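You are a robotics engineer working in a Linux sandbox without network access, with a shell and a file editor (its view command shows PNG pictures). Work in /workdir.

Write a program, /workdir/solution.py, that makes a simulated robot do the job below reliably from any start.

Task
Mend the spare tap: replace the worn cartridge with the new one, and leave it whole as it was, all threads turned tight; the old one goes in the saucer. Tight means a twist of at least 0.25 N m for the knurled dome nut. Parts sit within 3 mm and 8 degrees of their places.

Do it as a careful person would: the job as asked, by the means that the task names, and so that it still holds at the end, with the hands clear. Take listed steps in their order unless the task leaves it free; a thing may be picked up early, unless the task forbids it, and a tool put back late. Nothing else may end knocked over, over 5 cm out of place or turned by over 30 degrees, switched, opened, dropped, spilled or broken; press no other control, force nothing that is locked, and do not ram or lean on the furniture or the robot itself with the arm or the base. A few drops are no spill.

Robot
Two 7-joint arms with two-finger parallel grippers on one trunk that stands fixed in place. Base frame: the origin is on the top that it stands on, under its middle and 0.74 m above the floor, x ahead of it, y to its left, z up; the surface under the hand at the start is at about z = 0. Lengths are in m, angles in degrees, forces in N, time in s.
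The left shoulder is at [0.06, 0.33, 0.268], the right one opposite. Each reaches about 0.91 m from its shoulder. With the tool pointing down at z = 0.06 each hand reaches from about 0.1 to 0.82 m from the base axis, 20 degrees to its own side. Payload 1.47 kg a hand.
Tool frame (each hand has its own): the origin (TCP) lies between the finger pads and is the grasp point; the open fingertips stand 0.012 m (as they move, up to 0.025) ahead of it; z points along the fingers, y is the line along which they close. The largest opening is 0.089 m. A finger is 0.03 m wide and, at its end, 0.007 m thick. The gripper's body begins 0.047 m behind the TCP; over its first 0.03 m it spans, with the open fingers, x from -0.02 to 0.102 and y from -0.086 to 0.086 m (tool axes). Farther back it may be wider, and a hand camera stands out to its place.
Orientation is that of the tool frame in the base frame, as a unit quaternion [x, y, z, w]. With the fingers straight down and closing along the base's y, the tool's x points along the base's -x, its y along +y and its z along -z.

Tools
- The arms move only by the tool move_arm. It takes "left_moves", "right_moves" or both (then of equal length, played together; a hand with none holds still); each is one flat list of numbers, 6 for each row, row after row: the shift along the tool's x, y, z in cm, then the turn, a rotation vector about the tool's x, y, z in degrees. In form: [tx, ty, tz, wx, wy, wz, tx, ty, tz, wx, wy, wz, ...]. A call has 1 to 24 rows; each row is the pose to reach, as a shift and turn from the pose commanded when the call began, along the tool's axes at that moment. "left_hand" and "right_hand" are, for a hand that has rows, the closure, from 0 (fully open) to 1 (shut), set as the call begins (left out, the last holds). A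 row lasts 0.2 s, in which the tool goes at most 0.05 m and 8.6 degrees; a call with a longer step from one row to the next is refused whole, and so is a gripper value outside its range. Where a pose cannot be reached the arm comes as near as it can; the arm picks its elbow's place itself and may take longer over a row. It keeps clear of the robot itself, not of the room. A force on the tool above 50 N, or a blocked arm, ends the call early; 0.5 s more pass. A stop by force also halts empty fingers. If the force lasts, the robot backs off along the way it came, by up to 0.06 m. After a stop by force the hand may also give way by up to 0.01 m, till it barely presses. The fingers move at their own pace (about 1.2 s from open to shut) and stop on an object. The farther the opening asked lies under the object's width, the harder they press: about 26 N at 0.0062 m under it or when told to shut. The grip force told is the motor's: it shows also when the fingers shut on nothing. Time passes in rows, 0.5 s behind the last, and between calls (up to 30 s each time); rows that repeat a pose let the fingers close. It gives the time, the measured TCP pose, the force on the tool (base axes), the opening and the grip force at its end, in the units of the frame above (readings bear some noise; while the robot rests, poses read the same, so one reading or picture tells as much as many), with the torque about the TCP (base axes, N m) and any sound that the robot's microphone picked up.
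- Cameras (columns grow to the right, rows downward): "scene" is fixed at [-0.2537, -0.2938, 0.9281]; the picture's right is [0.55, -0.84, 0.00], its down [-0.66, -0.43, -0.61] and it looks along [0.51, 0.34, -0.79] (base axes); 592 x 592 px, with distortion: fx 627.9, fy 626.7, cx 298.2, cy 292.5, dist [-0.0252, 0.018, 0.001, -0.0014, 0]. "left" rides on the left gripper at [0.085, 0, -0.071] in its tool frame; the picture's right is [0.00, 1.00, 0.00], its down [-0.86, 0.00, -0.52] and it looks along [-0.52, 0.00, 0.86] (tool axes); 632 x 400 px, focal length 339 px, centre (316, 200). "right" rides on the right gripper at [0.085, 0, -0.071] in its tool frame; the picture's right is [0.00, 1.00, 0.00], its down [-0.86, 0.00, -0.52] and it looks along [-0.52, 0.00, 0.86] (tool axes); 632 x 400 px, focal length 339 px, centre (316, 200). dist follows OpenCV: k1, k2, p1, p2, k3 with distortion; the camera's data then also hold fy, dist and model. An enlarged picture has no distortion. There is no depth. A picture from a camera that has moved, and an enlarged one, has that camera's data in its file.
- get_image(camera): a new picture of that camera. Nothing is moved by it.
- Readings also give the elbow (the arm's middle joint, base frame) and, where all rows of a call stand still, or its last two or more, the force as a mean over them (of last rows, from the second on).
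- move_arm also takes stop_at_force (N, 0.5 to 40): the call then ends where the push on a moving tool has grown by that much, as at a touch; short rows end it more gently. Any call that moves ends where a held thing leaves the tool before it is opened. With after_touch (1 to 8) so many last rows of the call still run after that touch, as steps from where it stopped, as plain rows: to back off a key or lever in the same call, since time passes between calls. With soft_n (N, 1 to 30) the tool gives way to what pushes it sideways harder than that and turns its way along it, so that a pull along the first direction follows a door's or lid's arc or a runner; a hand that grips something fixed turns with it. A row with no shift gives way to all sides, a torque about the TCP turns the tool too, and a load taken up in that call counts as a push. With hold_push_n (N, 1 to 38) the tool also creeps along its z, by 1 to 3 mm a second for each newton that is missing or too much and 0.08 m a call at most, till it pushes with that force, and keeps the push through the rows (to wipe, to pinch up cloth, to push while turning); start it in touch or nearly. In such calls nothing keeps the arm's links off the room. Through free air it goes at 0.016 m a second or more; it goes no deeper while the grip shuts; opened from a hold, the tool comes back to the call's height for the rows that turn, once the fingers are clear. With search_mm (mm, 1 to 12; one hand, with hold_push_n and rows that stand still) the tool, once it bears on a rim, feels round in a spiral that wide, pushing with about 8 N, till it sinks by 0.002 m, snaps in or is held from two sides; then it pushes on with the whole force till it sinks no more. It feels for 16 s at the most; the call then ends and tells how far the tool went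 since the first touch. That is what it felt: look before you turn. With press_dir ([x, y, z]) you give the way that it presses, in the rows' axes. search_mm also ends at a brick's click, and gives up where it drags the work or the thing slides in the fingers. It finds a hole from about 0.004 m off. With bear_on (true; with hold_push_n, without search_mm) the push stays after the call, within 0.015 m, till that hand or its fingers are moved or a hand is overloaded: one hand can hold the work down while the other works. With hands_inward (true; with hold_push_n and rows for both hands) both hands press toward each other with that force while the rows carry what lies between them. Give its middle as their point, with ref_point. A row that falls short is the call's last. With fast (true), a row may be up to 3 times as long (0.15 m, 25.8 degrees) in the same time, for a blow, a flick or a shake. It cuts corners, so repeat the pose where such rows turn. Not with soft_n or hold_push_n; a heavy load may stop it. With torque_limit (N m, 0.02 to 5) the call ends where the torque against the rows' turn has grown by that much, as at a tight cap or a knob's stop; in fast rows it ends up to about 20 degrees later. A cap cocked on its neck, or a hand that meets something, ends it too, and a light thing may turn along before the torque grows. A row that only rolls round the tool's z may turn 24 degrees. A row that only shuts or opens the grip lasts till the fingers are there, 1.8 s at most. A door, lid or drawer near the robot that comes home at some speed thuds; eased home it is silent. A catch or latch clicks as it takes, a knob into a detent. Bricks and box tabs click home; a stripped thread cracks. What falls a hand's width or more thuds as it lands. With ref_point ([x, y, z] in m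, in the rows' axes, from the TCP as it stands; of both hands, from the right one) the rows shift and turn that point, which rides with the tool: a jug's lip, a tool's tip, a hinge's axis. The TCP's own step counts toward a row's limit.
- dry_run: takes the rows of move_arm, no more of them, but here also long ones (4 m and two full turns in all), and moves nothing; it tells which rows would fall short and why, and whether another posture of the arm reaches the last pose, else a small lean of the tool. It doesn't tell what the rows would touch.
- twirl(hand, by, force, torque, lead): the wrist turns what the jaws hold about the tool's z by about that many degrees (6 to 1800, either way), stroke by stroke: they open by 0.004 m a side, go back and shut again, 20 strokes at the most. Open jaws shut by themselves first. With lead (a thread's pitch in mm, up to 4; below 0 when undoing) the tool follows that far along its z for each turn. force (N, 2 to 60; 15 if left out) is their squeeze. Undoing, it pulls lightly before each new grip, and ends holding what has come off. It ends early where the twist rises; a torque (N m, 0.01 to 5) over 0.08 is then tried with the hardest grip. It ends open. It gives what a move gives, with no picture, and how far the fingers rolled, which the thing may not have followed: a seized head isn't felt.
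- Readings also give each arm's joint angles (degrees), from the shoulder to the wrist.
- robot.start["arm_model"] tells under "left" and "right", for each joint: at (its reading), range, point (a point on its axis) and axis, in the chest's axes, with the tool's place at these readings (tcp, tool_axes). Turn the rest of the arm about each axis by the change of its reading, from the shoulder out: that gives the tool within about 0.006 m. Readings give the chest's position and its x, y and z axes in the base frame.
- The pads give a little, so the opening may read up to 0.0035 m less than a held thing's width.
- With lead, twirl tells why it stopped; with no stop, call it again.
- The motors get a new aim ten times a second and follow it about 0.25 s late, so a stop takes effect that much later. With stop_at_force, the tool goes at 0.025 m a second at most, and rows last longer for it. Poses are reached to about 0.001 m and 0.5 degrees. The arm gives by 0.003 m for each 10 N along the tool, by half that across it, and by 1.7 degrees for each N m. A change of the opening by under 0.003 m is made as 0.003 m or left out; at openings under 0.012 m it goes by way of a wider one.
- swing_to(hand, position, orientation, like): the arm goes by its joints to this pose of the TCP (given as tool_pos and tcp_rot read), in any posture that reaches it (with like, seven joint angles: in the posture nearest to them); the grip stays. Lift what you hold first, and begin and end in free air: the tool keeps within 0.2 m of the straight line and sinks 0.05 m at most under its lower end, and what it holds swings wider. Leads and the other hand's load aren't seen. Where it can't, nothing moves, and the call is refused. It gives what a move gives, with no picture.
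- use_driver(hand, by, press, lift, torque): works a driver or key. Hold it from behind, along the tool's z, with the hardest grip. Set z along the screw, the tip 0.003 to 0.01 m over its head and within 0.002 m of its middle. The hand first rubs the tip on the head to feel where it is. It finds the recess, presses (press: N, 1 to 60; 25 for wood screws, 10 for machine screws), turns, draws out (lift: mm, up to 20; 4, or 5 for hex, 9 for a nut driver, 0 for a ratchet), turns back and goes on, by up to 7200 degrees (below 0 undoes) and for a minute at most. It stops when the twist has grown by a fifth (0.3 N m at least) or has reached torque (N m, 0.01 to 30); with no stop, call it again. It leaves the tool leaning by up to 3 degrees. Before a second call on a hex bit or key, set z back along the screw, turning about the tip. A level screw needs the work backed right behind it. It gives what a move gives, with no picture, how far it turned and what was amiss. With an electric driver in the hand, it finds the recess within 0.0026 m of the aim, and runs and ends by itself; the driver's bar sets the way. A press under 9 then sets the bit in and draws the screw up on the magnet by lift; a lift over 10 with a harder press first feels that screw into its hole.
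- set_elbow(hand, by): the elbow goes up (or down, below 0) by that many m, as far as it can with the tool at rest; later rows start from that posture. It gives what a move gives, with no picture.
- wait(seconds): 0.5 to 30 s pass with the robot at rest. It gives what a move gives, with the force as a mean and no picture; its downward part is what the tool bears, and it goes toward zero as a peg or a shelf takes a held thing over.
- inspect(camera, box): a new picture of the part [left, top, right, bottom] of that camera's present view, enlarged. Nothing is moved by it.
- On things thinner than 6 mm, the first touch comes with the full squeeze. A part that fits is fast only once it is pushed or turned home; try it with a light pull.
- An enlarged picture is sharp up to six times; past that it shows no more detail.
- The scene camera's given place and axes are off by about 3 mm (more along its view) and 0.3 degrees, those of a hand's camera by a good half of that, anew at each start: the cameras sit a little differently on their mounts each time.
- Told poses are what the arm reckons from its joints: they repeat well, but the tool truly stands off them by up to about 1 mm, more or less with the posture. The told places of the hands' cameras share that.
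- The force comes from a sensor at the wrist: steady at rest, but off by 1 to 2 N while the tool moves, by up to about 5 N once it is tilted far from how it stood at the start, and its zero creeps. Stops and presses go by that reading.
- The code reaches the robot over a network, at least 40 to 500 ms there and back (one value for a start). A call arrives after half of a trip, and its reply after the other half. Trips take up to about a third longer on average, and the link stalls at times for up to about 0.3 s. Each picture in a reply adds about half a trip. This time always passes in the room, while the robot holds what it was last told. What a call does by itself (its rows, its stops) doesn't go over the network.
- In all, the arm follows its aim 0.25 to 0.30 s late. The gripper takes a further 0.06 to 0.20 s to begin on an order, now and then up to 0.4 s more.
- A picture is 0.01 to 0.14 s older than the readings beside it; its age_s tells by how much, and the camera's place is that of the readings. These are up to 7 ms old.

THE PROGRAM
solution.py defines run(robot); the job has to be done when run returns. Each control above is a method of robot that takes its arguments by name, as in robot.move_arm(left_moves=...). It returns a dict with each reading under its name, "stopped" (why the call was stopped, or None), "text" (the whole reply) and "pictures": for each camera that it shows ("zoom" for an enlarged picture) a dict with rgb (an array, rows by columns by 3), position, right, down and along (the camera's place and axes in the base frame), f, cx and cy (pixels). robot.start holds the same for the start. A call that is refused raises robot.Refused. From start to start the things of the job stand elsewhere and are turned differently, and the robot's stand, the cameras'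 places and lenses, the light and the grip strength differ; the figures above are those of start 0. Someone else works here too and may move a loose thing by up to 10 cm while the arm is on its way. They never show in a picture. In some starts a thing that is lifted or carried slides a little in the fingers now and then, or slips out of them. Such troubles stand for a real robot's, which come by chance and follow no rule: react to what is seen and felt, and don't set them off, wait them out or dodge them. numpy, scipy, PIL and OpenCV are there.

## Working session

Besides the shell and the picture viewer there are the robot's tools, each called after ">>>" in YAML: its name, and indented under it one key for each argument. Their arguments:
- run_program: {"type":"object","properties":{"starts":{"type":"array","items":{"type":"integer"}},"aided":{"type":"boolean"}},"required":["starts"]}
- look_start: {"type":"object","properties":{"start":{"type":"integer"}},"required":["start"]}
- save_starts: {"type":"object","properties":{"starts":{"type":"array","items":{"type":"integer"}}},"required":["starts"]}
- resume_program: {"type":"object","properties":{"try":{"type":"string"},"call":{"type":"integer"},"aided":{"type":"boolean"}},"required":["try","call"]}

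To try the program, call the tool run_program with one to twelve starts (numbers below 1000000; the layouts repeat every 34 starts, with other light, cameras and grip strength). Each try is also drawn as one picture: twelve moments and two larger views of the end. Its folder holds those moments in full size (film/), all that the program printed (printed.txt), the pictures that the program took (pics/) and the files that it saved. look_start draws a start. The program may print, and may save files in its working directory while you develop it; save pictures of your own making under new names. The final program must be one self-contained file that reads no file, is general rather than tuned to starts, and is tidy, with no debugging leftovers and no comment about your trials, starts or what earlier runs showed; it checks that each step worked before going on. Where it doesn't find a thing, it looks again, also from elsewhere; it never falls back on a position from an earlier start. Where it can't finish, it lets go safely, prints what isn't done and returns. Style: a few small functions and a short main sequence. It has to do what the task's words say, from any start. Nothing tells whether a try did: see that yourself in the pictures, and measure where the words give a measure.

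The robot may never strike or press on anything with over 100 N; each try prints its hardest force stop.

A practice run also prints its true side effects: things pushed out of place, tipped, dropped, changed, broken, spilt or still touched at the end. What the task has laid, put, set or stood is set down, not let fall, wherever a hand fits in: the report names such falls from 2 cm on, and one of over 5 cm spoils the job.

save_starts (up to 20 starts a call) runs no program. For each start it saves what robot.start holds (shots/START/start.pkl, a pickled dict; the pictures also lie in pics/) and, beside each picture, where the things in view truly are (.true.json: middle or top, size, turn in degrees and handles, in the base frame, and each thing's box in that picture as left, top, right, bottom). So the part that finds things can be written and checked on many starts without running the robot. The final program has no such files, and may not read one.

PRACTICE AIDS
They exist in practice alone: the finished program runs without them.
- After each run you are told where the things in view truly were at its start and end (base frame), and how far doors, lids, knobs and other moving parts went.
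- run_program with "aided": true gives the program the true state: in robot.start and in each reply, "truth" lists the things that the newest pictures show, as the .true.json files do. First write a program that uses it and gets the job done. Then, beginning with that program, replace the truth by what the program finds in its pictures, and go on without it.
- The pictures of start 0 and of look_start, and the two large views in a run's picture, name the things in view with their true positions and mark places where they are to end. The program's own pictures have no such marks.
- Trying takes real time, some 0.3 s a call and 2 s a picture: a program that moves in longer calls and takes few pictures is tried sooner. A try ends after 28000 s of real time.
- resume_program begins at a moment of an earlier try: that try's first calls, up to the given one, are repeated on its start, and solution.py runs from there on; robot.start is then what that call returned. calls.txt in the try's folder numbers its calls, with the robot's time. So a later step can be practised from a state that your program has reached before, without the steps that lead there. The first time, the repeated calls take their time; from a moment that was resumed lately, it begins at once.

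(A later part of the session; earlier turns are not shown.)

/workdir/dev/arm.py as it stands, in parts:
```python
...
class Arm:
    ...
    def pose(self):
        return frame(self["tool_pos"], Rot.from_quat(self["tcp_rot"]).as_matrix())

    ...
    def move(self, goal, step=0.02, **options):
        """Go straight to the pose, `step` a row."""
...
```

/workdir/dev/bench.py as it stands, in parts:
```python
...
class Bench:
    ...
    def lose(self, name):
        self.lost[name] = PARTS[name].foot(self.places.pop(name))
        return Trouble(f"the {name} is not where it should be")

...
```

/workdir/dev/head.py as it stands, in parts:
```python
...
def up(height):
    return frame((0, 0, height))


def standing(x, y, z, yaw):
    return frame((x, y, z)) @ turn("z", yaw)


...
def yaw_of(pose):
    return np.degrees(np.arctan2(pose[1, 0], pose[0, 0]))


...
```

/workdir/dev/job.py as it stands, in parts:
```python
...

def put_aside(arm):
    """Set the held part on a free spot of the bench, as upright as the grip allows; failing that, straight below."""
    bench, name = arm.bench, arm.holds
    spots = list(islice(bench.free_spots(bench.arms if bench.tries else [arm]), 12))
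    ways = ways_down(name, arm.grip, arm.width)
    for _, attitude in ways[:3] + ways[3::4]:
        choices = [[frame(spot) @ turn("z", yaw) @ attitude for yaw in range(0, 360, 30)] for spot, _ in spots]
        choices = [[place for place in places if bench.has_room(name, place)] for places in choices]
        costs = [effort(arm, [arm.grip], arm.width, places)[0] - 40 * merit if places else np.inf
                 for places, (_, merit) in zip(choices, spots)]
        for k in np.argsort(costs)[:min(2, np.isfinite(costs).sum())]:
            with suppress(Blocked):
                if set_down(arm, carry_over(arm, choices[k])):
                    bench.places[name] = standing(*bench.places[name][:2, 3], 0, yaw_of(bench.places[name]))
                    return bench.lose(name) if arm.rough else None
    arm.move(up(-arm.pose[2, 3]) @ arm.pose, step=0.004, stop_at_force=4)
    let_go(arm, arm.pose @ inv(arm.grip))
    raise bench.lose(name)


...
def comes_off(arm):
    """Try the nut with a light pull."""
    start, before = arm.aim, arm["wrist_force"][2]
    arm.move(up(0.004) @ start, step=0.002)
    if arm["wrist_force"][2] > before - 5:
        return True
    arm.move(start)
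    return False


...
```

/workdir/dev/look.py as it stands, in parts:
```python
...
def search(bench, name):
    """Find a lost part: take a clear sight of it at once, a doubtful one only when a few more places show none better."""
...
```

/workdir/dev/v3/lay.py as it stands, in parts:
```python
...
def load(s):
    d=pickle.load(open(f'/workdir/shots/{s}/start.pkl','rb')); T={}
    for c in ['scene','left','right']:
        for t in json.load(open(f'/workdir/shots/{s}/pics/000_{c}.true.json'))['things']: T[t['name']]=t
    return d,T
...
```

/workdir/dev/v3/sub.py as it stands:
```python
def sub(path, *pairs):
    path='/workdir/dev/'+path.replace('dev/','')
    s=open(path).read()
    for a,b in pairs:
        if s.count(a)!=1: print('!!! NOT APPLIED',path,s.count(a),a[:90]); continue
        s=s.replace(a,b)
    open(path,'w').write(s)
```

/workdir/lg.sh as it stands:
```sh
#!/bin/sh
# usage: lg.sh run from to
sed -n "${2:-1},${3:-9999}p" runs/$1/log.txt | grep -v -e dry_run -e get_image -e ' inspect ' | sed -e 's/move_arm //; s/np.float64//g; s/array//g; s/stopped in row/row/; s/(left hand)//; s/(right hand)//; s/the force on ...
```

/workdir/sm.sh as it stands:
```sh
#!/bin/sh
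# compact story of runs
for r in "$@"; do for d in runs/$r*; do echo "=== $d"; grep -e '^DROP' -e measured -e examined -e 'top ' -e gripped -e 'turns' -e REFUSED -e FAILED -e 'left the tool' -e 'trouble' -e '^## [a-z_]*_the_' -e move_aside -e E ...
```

>>> run_program:
  starts: [353,359,361,362,363,364,366,367,368,369,370,373]
  aided: true

```text
start 353: the program ran to its end; ended at 451 s after 286 calls; force stops 0; side effects: none; picture: runs/028_start353/film.png
truly, at the start (base frame, m): new cartridge middle [0.075, 0.207, 0.033], turned 177.0 degrees; knurled dome nut middle [0.17, 0.08, 0.128], turned -90.0 degrees; tap handle middle [0.17, 0.115, 0.165], turned -90.0 degrees; scrap tray top [0.19, -0.21, 0.004], turned -90.0 degrees; leaflet middle [0.45, 0.003, 0.133], turned -86.0 degrees
truly, at the end (base frame, m): knurled dome nut middle [0.17, 0.08, 0.128], turned -37.0 degrees; tap handle middle [0.17, 0.115, 0.165], turned -90.0 degrees; worn cartridge middle [0.187, -0.21, 0.037], turned -94.0 degrees; scrap tray top [0.19, -0.21, 0.004], turned -90.0 degrees; leaflet middle [0.45, 0.003, 0.133], turned -86.0 degrees; saucer middle [0.19, -0.21, 0.012], turned -90.0 degrees
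The tap is mended.
calls 286 sim 451.0 cpu 27

start 359: the program ran to its end; ended at 739 s after 431 calls; force stops 0; side effects: none; picture: runs/028_start359/film.png
truly, at the start (base frame, m): new cartridge middle [0.029, -0.141, 0.033], turned 135.0 degrees; knurled dome nut middle [0.17, 0.18, 0.128], turned -90.0 degrees; tap handle middle [0.17, 0.215, 0.165], turned -90.0 degrees; scrap tray top [0.185, 0.016, 0.004], turned 13.0 degrees; leaflet middle [0.418, 0.152, 0.133], turned -101.0 degrees; saucer middle [0.185, 0.016, 0.012], turned 13.0 degrees
truly, at the end (base frame, m): knurled dome nut middle [0.17, 0.18, 0.128], turned -56.0 degrees; tap handle middle [0.17, 0.215, 0.165], turned -90.0 degrees; worn cartridge middle [0.183, 0.014, 0.037], turned -92.0 degrees; scrap tray top [0.185, 0.016, 0.004], turned 13.0 degrees; saucer middle [0.185, 0.016, 0.012], turned 13.0 degrees; leaflet middle [0.418, 0.152, 0.133], turned -101.0 degrees
take_off_the_handle: the handle is not where it should be
take_off_the_handle: the handle is not where it should be
fit_the_new_cartridge: the new cartridge is not where it should be
The tap is mended.
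calls 431 sim 739.1 cpu 65

start 361: the program ran to its end; ended at 515 s after 291 calls; force stops 0; side effects: none; picture: runs/028_start361/film.png
truly, at the start (base frame, m): new cartridge middle [0.225, -0.056, 0.033], turned -149.0 degrees; knurled dome nut middle [0.17, 0.08, 0.128], turned -90.0 degrees; tap handle middle [0.17, 0.115, 0.165], turned -90.0 degrees; scrap tray top [0.19, -0.21, 0.004], turned -90.0 degrees; leaflet middle [0.451, 0.062, 0.133], turned -87.0 degrees
truly, at the end (base frame, m): knurled dome nut middle [0.17, 0.08, 0.128], turned -58.0 degrees; tap handle middle [0.169, 0.115, 0.165], turned -88.0 degrees; worn cartridge middle [0.19, -0.208, 0.037], turned -95.0 degrees; scrap tray top [0.19, -0.21, 0.004], turned -90.0 degrees; leaflet middle [0.451, 0.062, 0.133], turned -87.0 degrees; saucer middle [0.19, -0.21, 0.012], turned -90.0 degrees
press_the_handle_on: the handle is not where it should be
The tap is mended.
calls 291 sim 514.6 cpu 23

start 362: the program ran to its end; ended at 419 s after 248 calls; force stops 0; side effects: none; picture: runs/028_start362/film.png
truly, at the start (base frame, m): new cartridge middle [0.267, -0.04, 0.033], turned -173.0 degrees; knurled dome nut middle [0.17, 0.08, 0.128], turned -90.0 degrees; tap handle middle [0.17, 0.115, 0.165], turned -90.0 degrees; leaflet middle [0.469, 0.062, 0.133], turned -100.0 degrees
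truly, at the end (base frame, m): knurled dome nut middle [0.17, 0.08, 0.128], turned 26.0 degrees; tap handle middle [0.17, 0.115, 0.165], turned -90.0 degrees; worn cartridge middle [0.189, -0.207, 0.037], turned 178.0 degrees; scrap tray top [0.19, -0.21, 0.004], turned -90.0 degrees; leaflet middle [0.469, 0.062, 0.133], turned -100.0 degrees; saucer middle [0.19, -0.21, 0.012], turned -90.0 degrees
The tap is mended.
calls 248 sim 418.6 cpu 18

start 363: the program ran to its end; ended at 446 s after 239 calls; force stops 0; side effects: none; picture: runs/028_start363/film.png
truly, at the start (base frame, m): new cartridge middle [0.187, -0.02, 0.033], turned -23.0 degrees; knurled dome nut middle [0.17, 0.13, 0.128], turned -90.0 degrees; tap handle middle [0.17, 0.165, 0.165], turned -90.0 degrees; scrap tray top [0.101, -0.146, 0.004], turned -101.0 degrees; leaflet middle [0.434, 0.103, 0.133], turned -106.0 degrees
truly, at the end (base frame, m): knurled dome nut middle [0.17, 0.13, 0.128], turned -28.0 degrees; tap handle middle [0.169, 0.165, 0.165], turned -89.0 degrees; worn cartridge middle [0.099, -0.146, 0.037], turned -94.0 degrees; scrap tray top [0.101, -0.146, 0.004], turned -101.0 degrees; leaflet middle [0.434, 0.103, 0.133], turned -106.0 degrees; saucer middle [0.101, -0.146, 0.012], turned -101.0 degrees
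The tap is mended.
calls 239 sim 446.2 cpu 18

start 364: the program ran to its end; ended at 450 s after 239 calls; force stops 0; side effects: none; picture: runs/028_start364/film.png
truly, at the start (base frame, m): new cartridge middle [0.042, -0.085, 0.033], turned -112.0 degrees; knurled dome nut middle [0.17, 0.08, 0.128], turned -90.0 degrees; tap handle middle [0.17, 0.115, 0.165], turned -90.0 degrees; scrap tray top [0.167, -0.129, 0.004], turned 83.0 degrees; leaflet middle [0.472, -0.022, 0.133], turned -86.0 degrees; saucer middle [0.167, -0.129, 0.012], turned 83.0 degrees
truly, at the end (base frame, m): knurled dome nut middle [0.17, 0.08, 0.128], turned -73.0 degrees; tap handle middle [0.17, 0.115, 0.165], turned -91.0 degrees; worn cartridge middle [0.166, -0.126, 0.037], turned -133.0 degrees; scrap tray top [0.167, -0.129, 0.004], turned 83.0 degrees; saucer middle [0.167, -0.129, 0.012], turned 83.0 degrees; leaflet middle [0.472, -0.022, 0.133], turned -86.0 degrees
The tap is mended.
calls 239 sim 449.6 cpu 18

start 366: the program ran to its end; ended at 431 s after 290 calls; force stops 0; side effects: none; picture: runs/028_start366/film.png
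truly, at the start (base frame, m): new cartridge middle [0.076, 0.147, 0.033], turned 22.0 degrees; knurled dome nut middle [0.17, 0.18, 0.128], turned -90.0 degrees; tap handle middle [0.17, 0.215, 0.165], turned -90.0 degrees; leaflet middle [0.422, 0.215, 0.133], turned -84.0 degrees; saucer middle [0.19, -0.11, 0.012], turned -90.0 degrees
truly, at the end (base frame, m): new cartridge middle [0.168, 0.18, 0.129], turned -91.0 degrees; knurled dome nut middle [0.17, 0.18, 0.128], turned -7.0 degrees; tap handle middle [0.17, 0.215, 0.165], turned -90.0 degrees; worn cartridge middle [0.188, -0.112, 0.037], turned -133.0 degrees; scrap tray top [0.19, -0.11, 0.004], turned -90.0 degrees; leaflet middle [0.422, 0.215, 0.133], turned -84.0 degrees; saucer middle [0.19, -0.11, 0.012], turned -90.0 degrees
press_the_handle_on: the handle is not where it should be
The tap is mended.
calls 290 sim 431.3 cpu 39

start 367: the program ran to its end; ended at 406 s after 244 calls; force stops 0; side effects: none; picture: runs/028_start367/film.png
truly, at the start (base frame, m): new cartridge middle [0.12, -0.177, 0.033], turned 49.0 degrees; knurled dome nut middle [0.17, 0.18, 0.128], turned -90.0 degrees; tap handle middle [0.17, 0.215, 0.165], turned -90.0 degrees; scrap tray top [0.171, 0.004, 0.004], turned -176.0 degrees; leaflet middle [0.447, 0.255, 0.133], turned -74.0 degrees; saucer middle [0.171, 0.004, 0.012], turned -176.0 degrees
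truly, at the end (base frame, m): new cartridge middle [0.168, 0.18, 0.129], turned -91.0 degrees; knurled dome nut middle [0.17, 0.18, 0.128], turned 128.0 degrees; tap handle middle [0.17, 0.215, 0.165], turned -90.0 degrees; worn cartridge middle [0.17, 0.009, 0.037], turned -142.0 degrees; scrap tray top [0.171, 0.004, 0.004], turned -176.0 degrees; saucer middle [0.171, 0.004, 0.012], turned -176.0 degrees; leaflet middle [0.447, 0.255, 0.133], turned -74.0 degrees
The tap is mended.
calls 244 sim 406.2 cpu 22

start 368: the program ran to its end; ended at 588 s after 392 calls; force stops 0; side effects: none; picture: runs/028_start368/film.png
truly, at the start (base frame, m): new cartridge middle [0.232, -0.066, 0.033], turned -21.0 degrees; knurled dome nut middle [0.17, 0.08, 0.128], turned -90.0 degrees; tap handle middle [0.17, 0.115, 0.165], turned -90.0 degrees; scrap tray top [0.106, -0.184, 0.004], turned 172.0 degrees; leaflet middle [0.46, -0.015, 0.133], turned -101.0 degrees
truly, at the end (base frame, m): tap handle middle [0.17, 0.115, 0.165], turned -90.0 degrees; worn cartridge middle [0.101, -0.182, 0.037], turned -146.0 degrees; scrap tray top [0.106, -0.184, 0.004], turned 172.0 degrees; leaflet middle [0.46, -0.015, 0.133], turned -101.0 degrees; saucer middle [0.106, -0.184, 0.012], turned 172.0 degrees
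take_off_the_nut: the nut does not come up
put_the_worn_cartridge_in_the_saucer: the worn cartridge is not where it should be
The tap is mended.
calls 392 sim 588.4 cpu 41

start 369: the program ran to its end; ended at 415 s after 248 calls; force stops 0; side effects: none; picture: runs/028_start369/film.png
truly, at the start (base frame, m): new cartridge middle [0.134, -0.094, 0.033], turned 166.0 degrees; knurled dome nut middle [0.17, 0.08, 0.128], turned -90.0 degrees; tap handle middle [0.17, 0.115, 0.165], turned -90.0 degrees; scrap tray top [0.19, -0.21, 0.004], turned -90.0 degrees; leaflet middle [0.437, 0.181, 0.133], turned -86.0 degrees
truly, at the end (base frame, m): knurled dome nut middle [0.17, 0.08, 0.128], turned 28.0 degrees; tap handle middle [0.17, 0.115, 0.165], turned -90.0 degrees; worn cartridge middle [0.188, -0.21, 0.037], turned -111.0 degrees; scrap tray top [0.19, -0.21, 0.004], turned -90.0 degrees; leaflet middle [0.437, 0.181, 0.133], turned -86.0 degrees; saucer middle [0.19, -0.21, 0.012], turned -90.0 degrees
The tap is mended.
calls 248 sim 415.3 cpu 20

start 370: the program ran to its end; ended at 785 s after 442 calls; force stops 0; side effects: none; picture: runs/028_start370/film.png
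truly, at the start (base frame, m): new cartridge middle [0.183, -0.056, 0.033], turned 136.0 degrees; knurled dome nut middle [0.17, 0.08, 0.128], turned -90.0 degrees; tap handle middle [0.17, 0.115, 0.165], turned -90.0 degrees; leaflet middle [0.42, -0.028, 0.133], turned -99.0 degrees
truly, at the end (base frame, m): knurled dome nut middle [0.17, 0.08, 0.128], turned -114.0 degrees; tap handle middle [0.17, 0.115, 0.165], turned -90.0 degrees; worn cartridge middle [0.09, -0.19, 0.037], turned -44.0 degrees; scrap tray top [0.098, -0.185, 0.004], turned -101.0 degrees; leaflet middle [0.42, -0.028, 0.133], turned -99.0 degrees; saucer middle [0.098, -0.185, 0.012], turned -101.0 degrees
put_the_worn_cartridge_in_the_saucer: the worn cartridge is not where it should be
put_the_worn_cartridge_in_the_saucer: the left hand has no grip on the worn cartridge
put_the_worn_cartridge_in_the_saucer: the left hand has no grip on the worn cartridge
put_the_worn_cartridge_in_the_saucer: the worn cartridge is not where it should be
put_the_worn_cartridge_in_the_saucer: the worn cartridge is not where it should be
put_the_worn_cartridge_in_the_saucer: the worn cartridge is not where it should be
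fit_the_new_cartridge: the new cartridge is not where it should be
The tap is mended.
calls 442 sim 784.7 cpu 54

start 373: the program ran to its end; ended at 391 s after 258 calls; force stops 0; side effects: none; picture: runs/028_start373/film.png
truly, at the start (base frame, m): new cartridge middle [0.164, -0.082, 0.033], turned 112.0 degrees; knurled dome nut middle [0.17, 0.08, 0.128], turned -90.0 degrees; tap handle middle [0.17, 0.115, 0.165], turned -90.0 degrees; scrap tray top [0.19, -0.21, 0.004], turned -90.0 degrees; leaflet middle [0.422, 0.032, 0.133], turned -104.0 degrees; saucer middle [0.19, -0.21, 0.012], turned -90.0 degrees
truly, at the end (base frame, m): knurled dome nut middle [0.17, 0.08, 0.128], turned 66.0 degrees; tap handle middle [0.17, 0.115, 0.165], turned -91.0 degrees; worn cartridge middle [0.188, -0.212, 0.037], turned -149.0 degrees; scrap tray top [0.19, -0.21, 0.004], turned -90.0 degrees; leaflet middle [0.422, 0.032, 0.133], turned -104.0 degrees; saucer middle [0.19, -0.21, 0.012], turned -90.0 degrees
The tap is mended.
calls 258 sim 390.8 cpu 19
```

```bash
cd /workdir; W=190 ./sm.sh 028_start368 028_start370 028_start359 028_start366 028_start361| grep -v -e 'measured saucer'
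```

```text
=== runs/028_start368
## find_the_things:
## take_off_the_handle:
## take_off_the_nut:
## trouble the nut does not come up
 examined nut [0.17 0.08 0.14] 0.97 [0.17 0.08 0.115] tilt 0 yaw 90 err [-0. 0. -2.7] true tilt 0 yaw 148 3 s
## take_off_the_nut:
## put_the_worn_c._in_the_saucer:
129 197.8 swing_to l p [ 0.1376 -0.113 0.1946] yaw -55.2 SLIP 
## trouble the worn c. lost
 examined worn c. [ 0.14 -0.11 0. ] 0.89 [ 0.142 -0.068 0.018] tilt 90 yaw 93 err [ 0.2 1.7 -0. ] true tilt 90 yaw -87 2 s
## put_the_worn_c._in_the_saucer:
## move_aside:worn c.
 measured worn c. [ 0.142 -0.067 0.018] tilt 90 yaw 93 err [ 0.3 2.2 -0. ] true tilt 90 yaw -87
 gripped worn c. w 0.0355 o 0.0352 lean 15 at [-0.002 0. 0.029] ways [(46, 90), (47, 95)]
 examined worn c. [0.29 0.21 0. ] 0.92 [0.292 0.211 0.017] tilt 89 yaw 1 err [-2.5 1.8 -0.2] true tilt 90 yaw 0 2 s
## move_aside:worn c.
 measured worn c. [0.292 0.211 0.017] tilt 89 yaw -0 err [-2.3 2.1 -0.2] true tilt 90 yaw 0
 gripped worn c. w 0.0355 o 0.0348 lean 15 at [-0.002 -0. 0.03 ] ways [(47, 94), (47, 89)]
 examined worn c. [0.35 0.22 0. ] 1.04 [0.351 0.221 0.018] tilt 90 yaw -120 err [-1.6 0.6 0.3] true tilt 90 yaw 60 2 s
## move_aside:worn c.
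 measured worn c. [0.351 0.221 0.018] tilt 90 yaw -121 err [-1.2 1.5 0.3] true tilt 90 yaw 60
 gripped worn c. w 0.0355 o 0.0348 lean 45 at [-0.001 -0. 0.023] ways [(9, 15), (9, 20)]
 examined worn c. [0.34 0.19 0. ] 0.98 [0.339 0.193 0. ] tilt 0 yaw 4 err [ 0.4 1.8 -0.5] true tilt 0 yaw -144 2 s
 measured worn c. [0.339 0.193 0. ] tilt 0 yaw 4 err [ 0.1 2.4 -0.5] true tilt 0 yaw -144
 measured worn c. [ 0.102 -0.182 0.004] tilt 0 yaw -87 err [ 0.7 -0.1 -0.5] true tilt 0 yaw 124
## fit_the_new_c.:
 examined new c. [ 0.23 -0.07 0. ] 0.96 [ 0.232 -0.064 0. ] tilt 0 yaw -111 err [-0.6 0.8 -0.5] true tilt 0 yaw -111 2 s
 measured new c. [ 0.232 -0.063 0. ] tilt 0 yaw -111 err [-0.4 1.2 -0.5] true tilt 0 yaw -111
 top ((-0.0007000000000000062), False)
## screw_the_nut_on_tight:
 measured nut [ 0.249 -0.16 0. ] tilt 0 yaw -120 err [-0.7 0.7 -0.5] true tilt 0 yaw 33
 turns 2.706944444444445
## press_the_handle_on:
 measured handle [0.322 0.279 0. ] tilt 0 yaw 120 err [ 0.3 -0.4 -0. ] true tilt 0 yaw 120
 top ((0.0008999999999999841), True)
=== runs/028_start370
## find_the_things:
## take_off_the_handle:
## take_off_the_nut:
## put_the_worn_c._in_the_saucer:
105 202.8 swing_to l p [0.1692 0.0167 0.2258] yaw 11.6 SLIP 
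## trouble the worn c. lost
 examined worn c. [0.17 0.08 0.14] 0.72 [0.166 0.078 0.133] tilt 170 yaw 45 err [ 35.4 202.1 83.5] true tilt 90 yaw -176 3 s
 examined worn c. [0.17 0.02 0. ] 0.00 None true ([0.135, -0.12, 0.017], 90) 2 s
 examined worn c. [ 0.14 -0.12 -0. ] 0.99 [ 0.167 -0.116 0.018] tilt 92 yaw -177 err [-0.7 1.9 0.3] true tilt 90 yaw -176 2 s
## put_the_worn_c._in_the_saucer:
## move_aside:worn c.
## trouble the left hand has no grip on the worn c.
## put_the_worn_c._in_the_saucer:
## move_aside:worn c.
## trouble the left hand has no grip on the worn c.
## put_the_worn_c._in_the_saucer:
## move_aside:worn c.
 measured worn c. [ 0.165 -0.115 0.018] tilt 92 yaw -177 err [-2.7 2.8 0.3] true tilt 90 yaw -176
## trouble the worn c. lost
 examined worn c. [ 0.14 -0.12 0. ] 0.95 [ 0.191 -0.101 0.018] tilt 89 yaw 6 err [-2. 2.2 1.1] true tilt 90 yaw -174 2 s
## put_the_worn_c._in_the_saucer:
## move_aside:worn c.
 measured worn c. [ 0.193 -0.1 0.018] tilt 89 yaw 6 err [-0.3 2.8 1.1] true tilt 90 yaw -174
 gripped worn c. w 0.0355 o 0.0376 lean 30 at [-0.002 0. 0.029] ways [(14, 19), (14, 14)]
 examined worn c. [0.29 0.25 0. ] 0.97 [0.292 0.246 0. ] tilt 0 yaw -14 err [-1.2 0.5 -0.5] true tilt 0 yaw -32 2 s
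 measured worn c. [0.291 0.249 0. ] tilt 0 yaw -14 err [-2.4 3. -0.5] true tilt 0 yaw -32
## trouble the worn c. lost
 examined worn c. [0.29 0.25 0. ] 1.07 [0.32 0.285 0. ] tilt 0 yaw 0 err [-3.7 0.1 -0.5] true tilt 0 yaw -32 2 s
## put_the_worn_c._in_the_saucer:
 measured worn c. [0.322 0.288 0. ] tilt 0 yaw 0 err [-2. 2.8 -0.5] true tilt 0 yaw -32
254 448.7 swing_to l p [0.3392 0.2348 0.1615] yaw -106.7 SLIP 
## trouble the worn c. lost
 examined worn c. [0.34 0.23 0. ] 1.10 [0.34 0.233 0. ] tilt 0 yaw -11 err [ 0.9 5.2 -0.5] true tilt 0 yaw -21 2 s
## put_the_worn_c._in_the_saucer:
 measured worn c. [0.337 0.229 0. ] tilt 0 yaw -11 err [-2.2 0.9 -0.5] true tilt 0 yaw -21
 measured worn c. [ 0.09 -0.187 0.004] tilt 0 yaw -135 err [-0.1 2.5 -0.5] true tilt 0 yaw -134
## fit_the_new_c.:
 examined new c. [ 0.18 -0.06 0. ] 1.02 [ 0.189 -0.057 0. ] tilt 0 yaw 65 err [-1.1 1.1 -0.5] true tilt 0 yaw 64 1 s
 measured new c. [ 0.19 -0.057 0. ] tilt 0 yaw 65 err [-0.9 1.4 -0.5] true tilt 0 yaw 64
321 552.6 move_arm l {'stop_at_force': 20} p [ 0.1894 -0.0564 0.1037] yaw -115.0 SLIP stopped in row 7 (left hand): the held thing left the tool; the commanded pose is now the 
## trouble the new c. lost
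 examined new c. [ 0.19 -0.06 0. ] 1.00 [ 0.189 -0.057 0. ] tilt 0 yaw 66 err [-0.6 1.5 -0.5] true tilt 0 yaw 66 1 s
## fit_the_new_c.:
 measured new c. [ 0.188 -0.057 0. ] tilt 0 yaw 66 err [-0.9 1.5 -0.5] true tilt 0 yaw 66
 top ((-0.0010000000000000009), False)
## screw_the_nut_on_tight:
 measured nut [0.41 0.451 0. ] tilt 0 yaw -60 err [-0.3 0.3 -0.5] true tilt 0 yaw 73
 turns 2.693611111111111
## press_the_handle_on:
 measured handle [0.391 0.31 0. ] tilt 0 yaw 150 err [ 0. 1. -0.] true tilt 0 yaw 150
 top ((0.0003999999999999837), True)
=== runs/028_start359
## find_the_things:
## take_off_the_handle:
42 73.5 swing_to l p [0.3412 0.4909 0.1075] yaw -14.0 SLIP 
## trouble the handle lost
 examined handle [0.34 0.49 0. ] 0.92 [0.386 0.456 0.033] tilt 174 yaw -28 err [ 0.9 -0.8 2.8] true tilt 171 yaw -29 3 s
## take_off_the_handle:
## move_aside:handle
 measured handle [0.388 0.461 0.033] tilt 174 yaw -31 err [2.4 3.3 2.8] true tilt 171 yaw -29
 gripped handle w 0.042 o 0.0432 lean 30 at [0. 0.008 0.008] ways [(63, 98), (64, 93)]
 examined handle [ 0.27 -0.15 0. ] 0.84 [ 0.274 -0.152 0.025] tilt 104 yaw -91 err [0.9 0. 0.1] true tilt 102 yaw -91 3 s
## move_aside:handle
 measured handle [ 0.272 -0.153 0.025] tilt 104 yaw -89 err [ 0.3 -0.3 0.1] true tilt 102 yaw -91
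 gripped handle w 0.0065 o 0.006 lean 13 at [ 0.043 -0.001 0.028] ways [(26, 38), (28, 33)]
112 191.1 swing_to l p [ 0.1909 -0.1503 0.1205] yaw 138.6 SLIP 
## trouble the handle lost
 examined handle [ 0.22 -0.18 0. ] 0.00 None true ([0.106, -0.161, 0.021], 0) 3 s
 examined handle [ 0.32 0.08 -0. ] 0.00 None true ([0.106, -0.161, 0.021], 0) 2 s
 examined handle [ 0.08 -0.18 0. ] 0.93 [ 0.08 -0.181 0. ] tilt 0 yaw 34 err [2.7 0.1 0. ] true tilt 0 yaw 35 2 s
## take_off_the_handle:
## take_off_the_nut:
## put_the_worn_c._in_the_saucer:
 measured worn c. [0.185 0.014 0.004] tilt 0 yaw 178 err [ 2.4 0. -0.5] true tilt 0 yaw 178
## fit_the_new_c.:
 examined new c. [ 0.03 -0.14 0. ] 1.15 [ 0.029 -0.143 0. ] tilt 0 yaw 44 err [ 1. -0.6 -0.5] true tilt 0 yaw 45 1 s
 measured new c. [ 0.029 -0.142 0. ] tilt 0 yaw 48 err [ 1. -0.2 -0.5] true tilt 0 yaw 45
259 441.3 move_arm l {'stop_at_force': 20} p [ 0.0292 -0.1423 0.1383] yaw -41.9 SLIP stopped in row 14 (left hand): the held thing left the tool; the commanded pose is now the 
## trouble the new c. lost
 examined new c. [ 0.03 -0.14 0. ] 1.12 [ 0.016 -0.159 0.018] tilt 91 yaw -132 err [-0.1 -1.1 -0.3] true tilt 90 yaw 48 2 s
## fit_the_new_c.:
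## move_aside:new c.
 measured new c. [ 0.016 -0.158 0.018] tilt 91 yaw -132 err [ 0. -0.3 -0.3] true tilt 90 yaw 48
 gripped new c. w 0.0355 o 0.0348 lean 0 at [-0.002 -0. 0.029] ways [(31, 21), (33, 16)]
 examined new c. [ 0.39 -0.14 0. ] 1.03 [ 0.387 -0.14 0. ] tilt 0 yaw 179 err [ 1. -0.8 -0.5] true tilt 0 yaw -180 2 s
 measured new c. [ 0.386 -0.14 0. ] tilt 0 yaw 179 err [ 0.3 -0.6 -0.5] true tilt 0 yaw -180
 top ((-0.0007000000000000062), False)
## screw_the_nut_on_tight:
 measured nut [0.351 0.5 0. ] tilt 0 yaw 90 err [ 1.9 -0.7 -0.5] true tilt 0 yaw 50
 turns 2.4850000000000003
## press_the_handle_on:
 measured handle [ 0.08 -0.18 0. ] tilt 0 yaw 35 err [ 2.7 1. -0. ] true tilt 0 yaw 35
 top ((0.0007999999999999952), True)
=== runs/028_start366
## find_the_things:
## take_off_the_handle:
## take_off_the_nut:
## put_the_worn_c._in_the_saucer:
 measured worn c. [ 0.189 -0.112 0.004] tilt 0 yaw 137 err [ 1.4 -0.2 -0.5] true tilt 0 yaw 137
## fit_the_new_c.:
 examined new c. [0.07 0.15 0. ] 0.95 [0.075 0.15 0. ] tilt 0 yaw -67 err [-0.2 1.4 -0.5] true tilt 0 yaw -68 2 s
 measured new c. [0.076 0.15 0. ] tilt 0 yaw -67 err [ 0.7 1.4 -0.5] true tilt 0 yaw -68
 top ((-0.00040000000000001146), False)
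## screw_the_nut_on_tight:
 measured nut [ 0.38 -0.128 0. ] tilt 0 yaw 150 err [ 0. 1.6 -0.5] true tilt 0 yaw -19
 turns 2.966388888888889
## press_the_handle_on:
 measured handle [0.262 0.03 0. ] tilt 0 yaw 150 err [ 1.4 0.8 -0. ] true tilt 0 yaw 150
## trouble the handle lost
 examined handle [0.26 0.03 0. ] 0.00 None true ([0.146, 0.026, 0.021], 0) 2 s
 examined handle [0.18 0.02 0. ] 1.02 [0.18 0.021 0. ] tilt 0 yaw 171 err [-0.7 0.2 -0. ] true tilt 0 yaw 170 3 s
## press_the_handle_on:
 measured handle [0.181 0.021 0. ] tilt 0 yaw 170 err [ 0.8 1.1 -0. ] true tilt 0 yaw 170
 top ((0.0010000000000000009), True)
=== runs/028_start361
## find_the_things:
## take_off_the_handle:
## take_off_the_nut:
## put_the_worn_c._in_the_saucer:
 measured worn c. [ 0.19 -0.209 0.004] tilt 0 yaw 175 err [ 0.4 -0.7 -0.5] true tilt 0 yaw 175
## fit_the_new_c.:
 examined new c. [ 0.23 -0.06 0. ] 1.03 [ 0.225 -0.057 0. ] tilt 0 yaw 115 err [-0.7 -0.1 -0.5] true tilt 0 yaw 121 1 s
 measured new c. [ 0.225 -0.058 0. ] tilt 0 yaw 115 err [-0.8 -0.3 -0.5] true tilt 0 yaw 121
 top ((-0.0005000000000000004), False)
## screw_the_nut_on_tight:
 measured nut [0.291 0.55 0. ] tilt 0 yaw -75 err [ 0.6 0.1 -0.5] true tilt 0 yaw 110
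 turns 2.6730555555555555
## press_the_handle_on:
 measured handle [0.322 0.41 0. ] tilt 0 yaw 179 err [ 0.7 0.4 -0. ] true tilt 0 yaw 180
238 430.1 move_arm l {'stop_at_force': 20} p [0.3222 0.41 0.0659] yaw -0.5 SLIP stopped in row 9 (left hand): the held thing left the tool; the commanded pose is now the 
## trouble the handle lost
 examined handle [0.32 0.41 0. ] 1.08 [0.325 0.41 0. ] tilt 0 yaw -177 err [-0.4 -1.1 0. ] true tilt 0 yaw -178 3 s
## press_the_handle_on:
 measured handle [0.382 0.446 0. ] tilt 0 yaw 171 err [ 0.3 0.3 -0. ] true tilt 0 yaw 172
 measured handle [0.382 0.446 0. ] tilt 0 yaw 172 err [ 0.7 0.1 -0. ] true tilt 0 yaw 172
 top ((0.0010999999999999899), True)
```

```bash
cd /workdir && ./lg.sh 028_start368 1 999 200 | sed -n '/take_off_the_nut/,/put_the_worn/p' | head -120
```

```text
## take_off_the_nut:
## stand_up:nut
## take_hold:nut
49 71.0 l {'h 0.22} p [0.3203 0.2805 0.1096] yaw -60.1 F [0.1 0.1 0. ] Tz -0.01 o 0.0692 g 0.1 q [ 11 -31 0 167 0 44 -49] 
 route left 2 legs; room [[0.057, 0.054], [0.036, 0.026]] 0.1 s
50 72.9 swing_to l p [0.2816 0.1655 0.1125] yaw -130.8 F [0.5 0. 0. ] Tz -0.02 o 0.0692 g 0.0 q [ 52 -30 -18 164 -12 45 -85] 
51 74.2 swing_to l p [0.1691 0.0809 0.2228] yaw -135.2 F [ 0.1 0.4 -0.4] Tz 0.0 o 0.0692 g 0.1 q [ 66 -41 0 152 0 68 -69] 
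53 75.4 l {'saf': None} p [0.1692 0.0809 0.1877] yaw -135.2 F [0.1 0.4 0.1] Tz 0.0 o 0.0692 g 0.1 q [ 66 -39 1 157 0 62 -69] 
54 78.0 l {'saf': 8} p [0.1692 0.0808 0.1375] yaw -135.2 F [0.3 0.1 0. ] Tz 0.01 o 0.0692 g 0.1 q [ 66 -33 1 163 0 51 -69] 
55 80.0 l {'h 1.0} p [0.1699 0.08 0.1378] yaw -135.2 F [ 3.2 -5.3 0.1] Tz 0.05 o 0.0508 g 27.9 q [ 66 -34 1 163 0 50 -69] 
## unscrew:
56 81.3 l {'h 0.26} p [0.1694 0.0807 0.1378] yaw -135.2 F [ 0.2 0.2 -0.1] Tz 0.0 o 0.0643 g 0.0 q [ 66 -33 1 163 0 51 -69] 
57 82.5 l p [0.1693 0.0808 0.1377] yaw 174.7 F [ 0.3 0.1 -0.1] Tz 0.0 o 0.0643 g 0.1 q [ 76 -34 -11 163 -8 51 -113] 
58 83.4 l p [0.1694 0.0807 0.1378] yaw 174.8 F [ 0.3 0.2 -0.1] Tz 0.0 o 0.0643 g 0.1 q [ 76 -34 -10 163 -8 51 -113] 
59 85.2 l {'h 1.0} p [0.1694 0.0803 0.1379] yaw 175.0 F [ 1.2 -3.7 0. ] Tz -0.01 o 0.0516 g 27.3 q [ 76 -34 -10 163 -8 51 -112] 
60 87.8 l p [0.1703 0.0805 0.1388] yaw 54.7 F [ 2.9 -0.9 1.2] Tz -0.04 o 0.0516 g 26.8 q [ 29 -41 38 161 29 57 98] 
61 89.9 l {'h 0.26} p [0.1704 0.0806 0.1387] yaw 55.0 F [0.2 0.1 0. ] Tz -0.01 o 0.0648 g 0.1 q [ 29 -41 38 161 29 57 98] 
62 92.7 l p [0.1694 0.0811 0.1383] yaw -165.4 F [0.3 0.1 0. ] Tz 0.0 o 0.0648 g 0.0 q [ 72 -34 -6 163 -4 51 -96] 
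63 93.5 l p [0.1699 0.0802 0.1384] yaw -165.1 F [0.4 0.1 0.1] Tz -0.01 o 0.0648 g 0.0 q [ 72 -34 -6 162 -4 51 -96] 
64 95.5 l {'h 1.0} p [0.1699 0.0801 0.1384] yaw -165.1 F [-1.6 3.3 1.9] Tz -0.04 o 0.0512 g 27.1 q [ 72 -34 -6 162 -4 51 -96] 
65 98.2 l p [0.1703 0.0803 0.1393] yaw 75.2 F [ 2.9 -3.1 -0.1] Tz 0.02 o 0.0512 g 27.3 q [ 24 -44 43 161 33 59 115] 
66 99.4 l {'h 0.26} p [0.1704 0.0803 0.1393] yaw 74.7 F [ 0.5 0. -0.1] Tz -0.01 o 0.0643 g 0.0 q [ 25 -44 42 161 33 59 114] 
67 102.1 l p [0.17 0.0807 0.1394] yaw -160.4 F [0.5 0.1 0. ] Tz 0.0 o 0.0643 g 0.0 q [ 72 -34 -6 163 -4 51 -91] 
68 102.9 l p [0.1701 0.0806 0.1396] yaw -160.1 F [0.5 0. 0. ] Tz 0.0 o 0.0643 g 0.0 q [ 71 -34 -5 162 -4 51 -91] 
69 104.9 l {'h 1.0} p [0.1703 0.0801 0.1397] yaw -160.1 F [ 1.5 -3.5 0.1] Tz 0.0 o 0.052 g 27.5 q [ 71 -34 -5 162 -4 51 -91] 
70 107.7 l p [0.17 0.0801 0.1406] yaw 80.0 F [-0.4 2.6 2.2] Tz -0.05 o 0.052 g 27.6 q [ 24 -44 43 161 33 59 119] 
71 108.9 l {'h 0.26} p [0.17 0.08 0.1406] yaw 79.6 F [0.5 0. 0.1] Tz 0.0 o 0.0652 g 0.1 q [ 24 -44 42 161 33 59 119] 
72 111.6 l p [0.1696 0.0801 0.1406] yaw -160.3 F [ 0.5 0. -0.1] Tz 0.0 o 0.0652 g 0.2 q [ 71 -34 -5 162 -3 52 -91] 
73 112.5 l p [0.1697 0.08 0.1407] yaw -160.0 F [ 0.6 0. -0.2] Tz -0.01 o 0.0652 g 0.1 q [ 71 -34 -5 162 -3 52 -91] 
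74 114.7 l {'h 1.0} p [0.1697 0.0799 0.1407] yaw -160.0 F [0.7 0. 0.1] Tz 0.0 o 0.0512 g 27.3 q [ 71 -34 -5 162 -3 52 -91] 
75 117.3 l p [0.17 0.0803 0.1417] yaw 80.3 F [ 1.8 -3.1 0.1] Tz -0.01 o 0.0512 g 27.6 q [ 24 -44 42 161 33 60 120] 
76 118.5 l p [0.1699 0.0804 0.142 ] yaw 80.2 F [ 0.6 -0.8 -4.4] Tz -0.02 o 0.0508 g 27.4 q [ 24 -44 42 161 33 60 120] 
## lift:
77 119.7 l {'saf': 20} p [0.1701 0.0809 0.1432] yaw 80.2 F [0.4 2.1 1.5] Tz 0.04 o 0.0508 g 26.8 q [ 24 -44 42 160 33 60 120] STOP row 3 : 
78 120.5 l {'saf': 20} p [0.1701 0.0809 0.1432] yaw 80.2 F [0.8 7.1 6.5] Tz 0.02 o 0.0508 g 27.4 q [ 24 -44 42 160 33 60 120] 
79 122.2 l {'h 0.22} p [0.1701 0.0809 0.1432] yaw 80.0 F [0.6 0.1 0. ] Tz -0.01 o 0.0684 g 0.0 q [ 24 -44 42 160 33 60 119] 
80 123.8 l p [0.1701 0.0801 0.2276] yaw 79.6 F [ 0.6 -0.2 0.1] Tz -0.01 o 0.0684 g 0.0 q [ 24 -50 34 150 26 76 120] 
## trouble the nut does not come up
## trouble the nut does not come up
## trouble the nut does not come up
## clear_hands:
## search:nut
## examine:nut
81 125.3 l {'h 0.0} p [0.17 0.0801 0.2273] yaw 79.6 F [ 0.7 0. -0.1] Tz 0.0 o 0.0884 g 0.1 q [ 23 -50 34 150 26 76 120] 
 route left 2 legs; room [[0.049, 0.055], [0.013, 0.031]] 0.2 s
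82 127.0 swing_to l p [0.2418 0.0512 0.2894] yaw 74.7 F [0.4 0.1 0.1] Tz 0.0 o 0.0884 g 0.0 q [ 36 -31 16 134 10 75 122] 
83 128.8 swing_to l p [0.2563 0.1204 0.3698] yaw 25.0 F [ 0.4 0.1 -0.1] Tz -0.01 o 0.0884 g 0.0 q [ 49 -36 -1 126 -1 91 73] 
 route left 1 legs; room [[0.055, 0.057], [0.031, 0.035]] 0.2 s
87 133.1 swing_to l p [0.0918 0.0253 0.3698] yaw -145.1 F [0.6 0.1 0.1] Tz -0.01 o 0.0884 g 0.1 q [ 82 -32 2 123 1 89 -62] 
 route left 1 legs; room [[0.057, 0.059], [0.035, 0.044]] 0.2 s
91 135.4 swing_to l p [ 0.1615 -0.0153 0.3696] yaw -94.8 F [0.5 0. 0. ] Tz 0.0 o 0.0884 g 0.0 q [ 71 -22 2 116 1 87 -22] 
 locate nut 3 0.97@0.17,0.08/1 0.97@0.17,0.08/0 0.97@0.17,0.08/1 0.70@0.17,0.08/177
 examined nut [0.17 0.08 0.14] 0.97 [0.17 0.08 0.115] tilt 0 yaw 90 err [-0. 0. -2.7] true tilt 0 yaw 148 3 s
## take_off_the_nut:
## stand_up:nut
## take_hold:nut
95 138.2 l {'h 0.22} p [ 0.1611 -0.0149 0.3694] yaw -94.9 F [ 0.4 0. -0.2] Tz 0.0 o 0.0684 g 0.2 q [ 71 -22 2 116 1 86 -22] 
 route left 1 legs; room [[0.059, 0.054], [0.044, 0.026]] 0.2 s
96 140.1 swing_to l p [0.1701 0.0804 0.2223] yaw -90.2 F [ 0.5 0. -0.1] Tz -0.01 o 0.0684 g 0.1 q [ 67 -40 0 152 0 68 -24] 
98 141.3 l {'saf': None} p [0.1699 0.0801 0.188 ] yaw -90.2 F [ 0.5 -0.1 -0.1] Tz 0.0 o 0.0684 g 0.0 q [ 66 -38 0 157 0 62 -24] 
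99 143.9 l {'saf': 8} p [0.1704 0.08 0.1378] yaw -90.2 F [0.5 0.1 0. ] Tz 0.0 o 0.0684 g 0.1 q [ 66 -33 0 162 0 51 -24] 
100 145.3 l {'h 1.0} p [0.1703 0.08 0.1379] yaw -90.2 F [0.4 0.3 0.4] Tz 0.0 o 0.052 g 26.6 q [ 66 -33 0 162 0 51 -24] 
## unscrew:
101 146.6 l p [0.1703 0.08 0.1379] yaw -90.2 F [ 2.7 -5.2 -10. ] Tz 0.0 o 0.052 g 26.6 q [ 66 -33 0 162 0 51 -24] 
102 147.4 l p [0.1703 0.08 0.1379] yaw -90.2 F [0.5 0.3 0. ] Tz 0.01 o 0.052 g 26.0 q [ 66 -33 0 163 0 51 -24] 
103 148.7 l {'h 0.26} p [0.1704 0.08 0.1379] yaw -90.2 F [ 0.6 -0.1 0. ] Tz -0.01 o 0.0648 g 0.0 q [ 66 -33 0 163 0 51 -24] 
104 150.1 l p [0.1701 0.0803 0.1376] yaw 174.7 F [ 0.5 0. -0.1] Tz 0.0 o 0.0648 g 0.1 q [ 85 -35 -20 162 -14 52 -108] 
105 151.0 l p [0.1701 0.0802 0.1376] yaw 174.8 F [ 0.4 0.1 -0.2] Tz 0.0 o 0.0648 g 0.0 q [ 85 -35 -20 162 -14 52 -108] 
106 153.0 l {'h 1.0} p [0.1701 0.0802 0.1377] yaw 174.8 F [0.4 0.1 0.1] Tz 0.0 o 0.0516 g 27.0 q [ 85 -35 -20 162 -14 52 -108] 
107 155.6 l p [0.1702 0.0805 0.1383] yaw 54.9 F [ 0.5 -0.1 -0.1] Tz 0.0 o 0.0516 g 26.9 q [ 38 -38 30 162 22 54 104] 
108 156.9 l p [0.1705 0.0796 0.1423] yaw 54.9 F [ 0.6 0.1 -0.9] Tz -0.01 o 0.0516 g 27.3 q [ 37 -38 30 161 22 55 104] 
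## lift:
109 160.3 l {'saf': 20} p [0.1703 0.0792 0.2099] yaw 54.9 F [ 0.6 0.1 -0.8] Tz 0.0 o 0.0516 g 27.1 q [ 36 -44 26 153 19 69 104] 
## put_aside:
 spots [([0.25, -0.16], 0.143), ([0.27, 0.21], 0.13), ([0.15, -0.06], 0.128), ([0.25, -0.22], 0.116), ([0.34, 0.2], 0.116), ([0.01, 0.17], 0.115), ([0.05, 0.11], 0.108), ([0.25, -0.28], 0.089), ([0.29
## carry_over:
 route left 1 legs; room [[0.052, 0.06], [0.01, 0.061]] 0.2 s
110 163.3 swing_to l p [0.1845 0.0165 0.2208] yaw 54.3 F [ 0.5 0. -1. ] Tz -0.01 o 0.0516 g 27.2 q [ 44 -28 20 143 15 64 109] 
111 164.4 swing_to l p [ 0.2063 -0.0473 0.2059] yaw 56.0 F [ 0.4 0.1 -1.3] Tz 0.0 o 0.0516 g 27.2 q [ 51 -12 14 134 10 58 115] 
112 165.6 swing_to l p [ 0.2292 -0.1077 0.1645] yaw 58.3 F [ 0.5 -0.1 -1.1] Tz -0.01 o 0.0516 g 27.2 q [ 51 4 16 124 4 52 123] 
113 167.6 swing_to l p [ 0.2496 -0.16 0.0991] yaw 59.8 F [ 0.4 0.2 -0.9] Tz -0.01 o 0.0516 g 26.7 q [ 70 20 -1 114 0 46 129] 
115 169.3 l p [ 0.2497 -0.16 0.0989] yaw 59.8 F [ 0.5 0. -1. ] Tz -0.01 o 0.0516 g 27.1 q [ 70 20 -1 114 0 46 129] 
116 172.7 l {'saf': 6} p [ 0.2496 -0.1603 0.0304] yaw 59.8 F [ 0.4 -0.1 -0.9] Tz 0.0 o 0.0516 g 27.2 q [ 69 27 0 116 0 37 128] 
117 174.9 l {'saf': 3} p [ 0.2497 -0.1606 0.0228] yaw 59.8 F [ 0.5 0. -0.1] Tz -0.01 o 0.0516 g 26.8 q [ 69 28 0 116 0 36 128] STOP row 8 : 
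118 176.2 l {'h 0.22} p [ 0.2497 -0.1606 0.0228] yaw 59.8 F [ 0.5 -0.1 -0.2] Tz 0.0 o 0.0688 g 0.0 q [ 69 28 0 116 0 36 128] 
119 177.8 l p [ 0.2494 -0.1597 0.1079] yaw 59.8 F [ 0.4 0.1 -0.2] Tz -0.02 o 0.0688 g 0.1 q [ 69 19 0 114 0 48 129] 
## put_the_worn_cartridge_in_the_saucer:
```

```bash
cd /workdir/dev && mkdir -p v4 && cp head.py kin.py parts.py arm.py see.py bench.py look.py job.py v4/ && python3 - <<'E'
from sub import sub
sub('job.py',("""    start, before = arm.aim, arm["wrist_force"][2]
    arm.move(up(0.004) @ start, step=0.002)
    if arm["wrist_force"][2] > before - 5:
        return True
""","""    start, height, force = arm.aim, arm.pose[2, 3], arm["wrist_force"][2]
    arm.move(up(0.004) @ start, step=0.002)
    if arm.pose[2, 3] > height + 0.002 and arm["wrist_force"][2] > force - 5:
        return True
"""),
("""                    bench.places[name] = standing(*bench.places[name][:2, 3], 0, yaw_of(bench.places[name]))
                    return bench.lose(name) if arm.rough else None
""","""                    bench.places[name] = standing(*bench.places[name][:2, 3], 0, yaw_of(bench.places[name]))
                    return
"""),
("""    put_aside(arm)
    search(bench, name)
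""","""    put_aside(arm)
    search(bench, name)
"""))
E
grep -h -A1 -E "^[0-9]+ [0-9.]+ move_arm [lr]  p" /workdir/runs/02[678]*/log.txt | grep -B1 '## lift' | grep move_arm | head -0
cat > /tmp/d.py <<'E'
import pickle,numpy as np,glob
for run in sorted(glob.glob('/workdir/runs/02[2-8]*')):
    try: L=pickle.load(open(run+'/log.pkl','rb'))['log']
    except Exception: continue
    out=[]
    for i,e in enumerate(L):
        if e.get('tag','').startswith('unscrew') and e['control']=='move_arm':
            s='left' if 'left_moves' in e['kw'] else 'right'; m=np.array(e['kw'][s+'_moves']).reshape(-1,6)
            if abs(m[-1,2]+0.4)<0.02 and abs(m[-1,5])<1:
                p=L[i-1]; out.append('%.1f/%.1f'%(1000*(e[s+'_tool_pos'][2]-p[s+'_tool_pos'][2]),e[s+'_wrist_force'][2]-p[s+'_wrist_force'][2]))
    print(run[-3:],*out,end=' | ')
E
python3 /tmp/d.py
```

```text
172 | 238 0.2/-7.4 4.3/-1.2 3.9/-0.7 | 239 0.1/-7.4 4.9/-1.0 | 241 0.0/-10.8 3.8/-1.0 | 242 0.1/-12.6 4.1/-0.5 3.9/-1.3 | 244 | 245 0.0/-10.7 4.2/-1.0 3.5/-0.9 | 246 | 274 0.1/-11.1 3.6/-2.0 | 276 0.1/-10.1 3.6/-0.4 | 277 0.1/-10.4 3.3/-0.8 | 278 0.0/-8.4 4.2/-0.9 | 279 0.1/-9.7 4.6/-0.6 | 280 0.2/-6.5 4.3/-0.8 | 281 0.0/-9.7 4.3/-0.4 | 282 0.1/-8.9 3.8/-0.8 | 283 0.1/-10.4 3.7/-0.8 | 287 0.0/-9.3 2.9/-2.9 | 290 0.0/-10.0 0.0/-9.9 3.7/-1.2 | 303 0.0/-6.0 0.0/-9.0 4.1/-1.3 | 306 | 307 | 308 | 309 | 310 | 311 | 312 0.0/-10.4 3.2/-0.9 | 313 | 314 | 315 | 316 0.1/-7.7 4.3/-0.6 | 321 0.0/-9.3 3.6/-0.6 | 324 0.1/-10.8 0.0/-8.0 4.1/-0.7 | 326 0.2/-10.4 4.8/-1.0 | 331 0.1/-9.6 4.6/-0.7 | 337 | 338 0.1/-6.5 4.2/-1.5 | 341 0.1/-8.0 4.5/0.3 | 342 0.2/-11.2 3.6/-0.8 | 345 0.0/-11.7 4.3/-0.7 | 348 0.0/-9.4 4.1/-0.7 | 349 0.0/-9.8 4.4/-1.0 | 337 0.1/-8.4 4.0/-0.7 | 340 0.0/-9.9 3.5/-0.7 | 343 0.1/-10.6 3.8/-0.9 | 344 0.1/-11.8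 4.1/-0.8 | 346 0.1/-10.9 5.0/0.0 | 347 0.1/-10.2 4.2/-2.6 | 351 0.1/-8.5 4.2/-1.0 | 352 0.1/-7.7 3.7/-0.6 | 353 0.0/-7.4 4.4/-0.6 | 354 0.1/-10.8 4.3/-0.9 | 356 0.1/-11.9 3.7/0.0 | 357 0.0/-10.5 3.5/-1.2 | 353 0.0/-5.9 3.4/-1.4 | 359 0.0/-6.6 4.3/-0.3 | 361 0.1/-7.9 4.4/-0.7 | 362 0.1/-11.2 4.1/-0.8 | 363 0.1/-11.5 4.1/-0.4 | 364 0.1/-13.3 3.1/-0.8 | 366 0.0/-7.9 3.8/-0.3 | 367 0.0/-7.8 4.1/-0.4 | 368 0.3/-4.5 0.0/-10.4 4.0/-0.8 | 369 0.1/-12.3 4.2/-0.8 | 370 0.0/-8.9 3.7/-1.4 | 373 0.1/-10.6 3.8/0.1 | 
```

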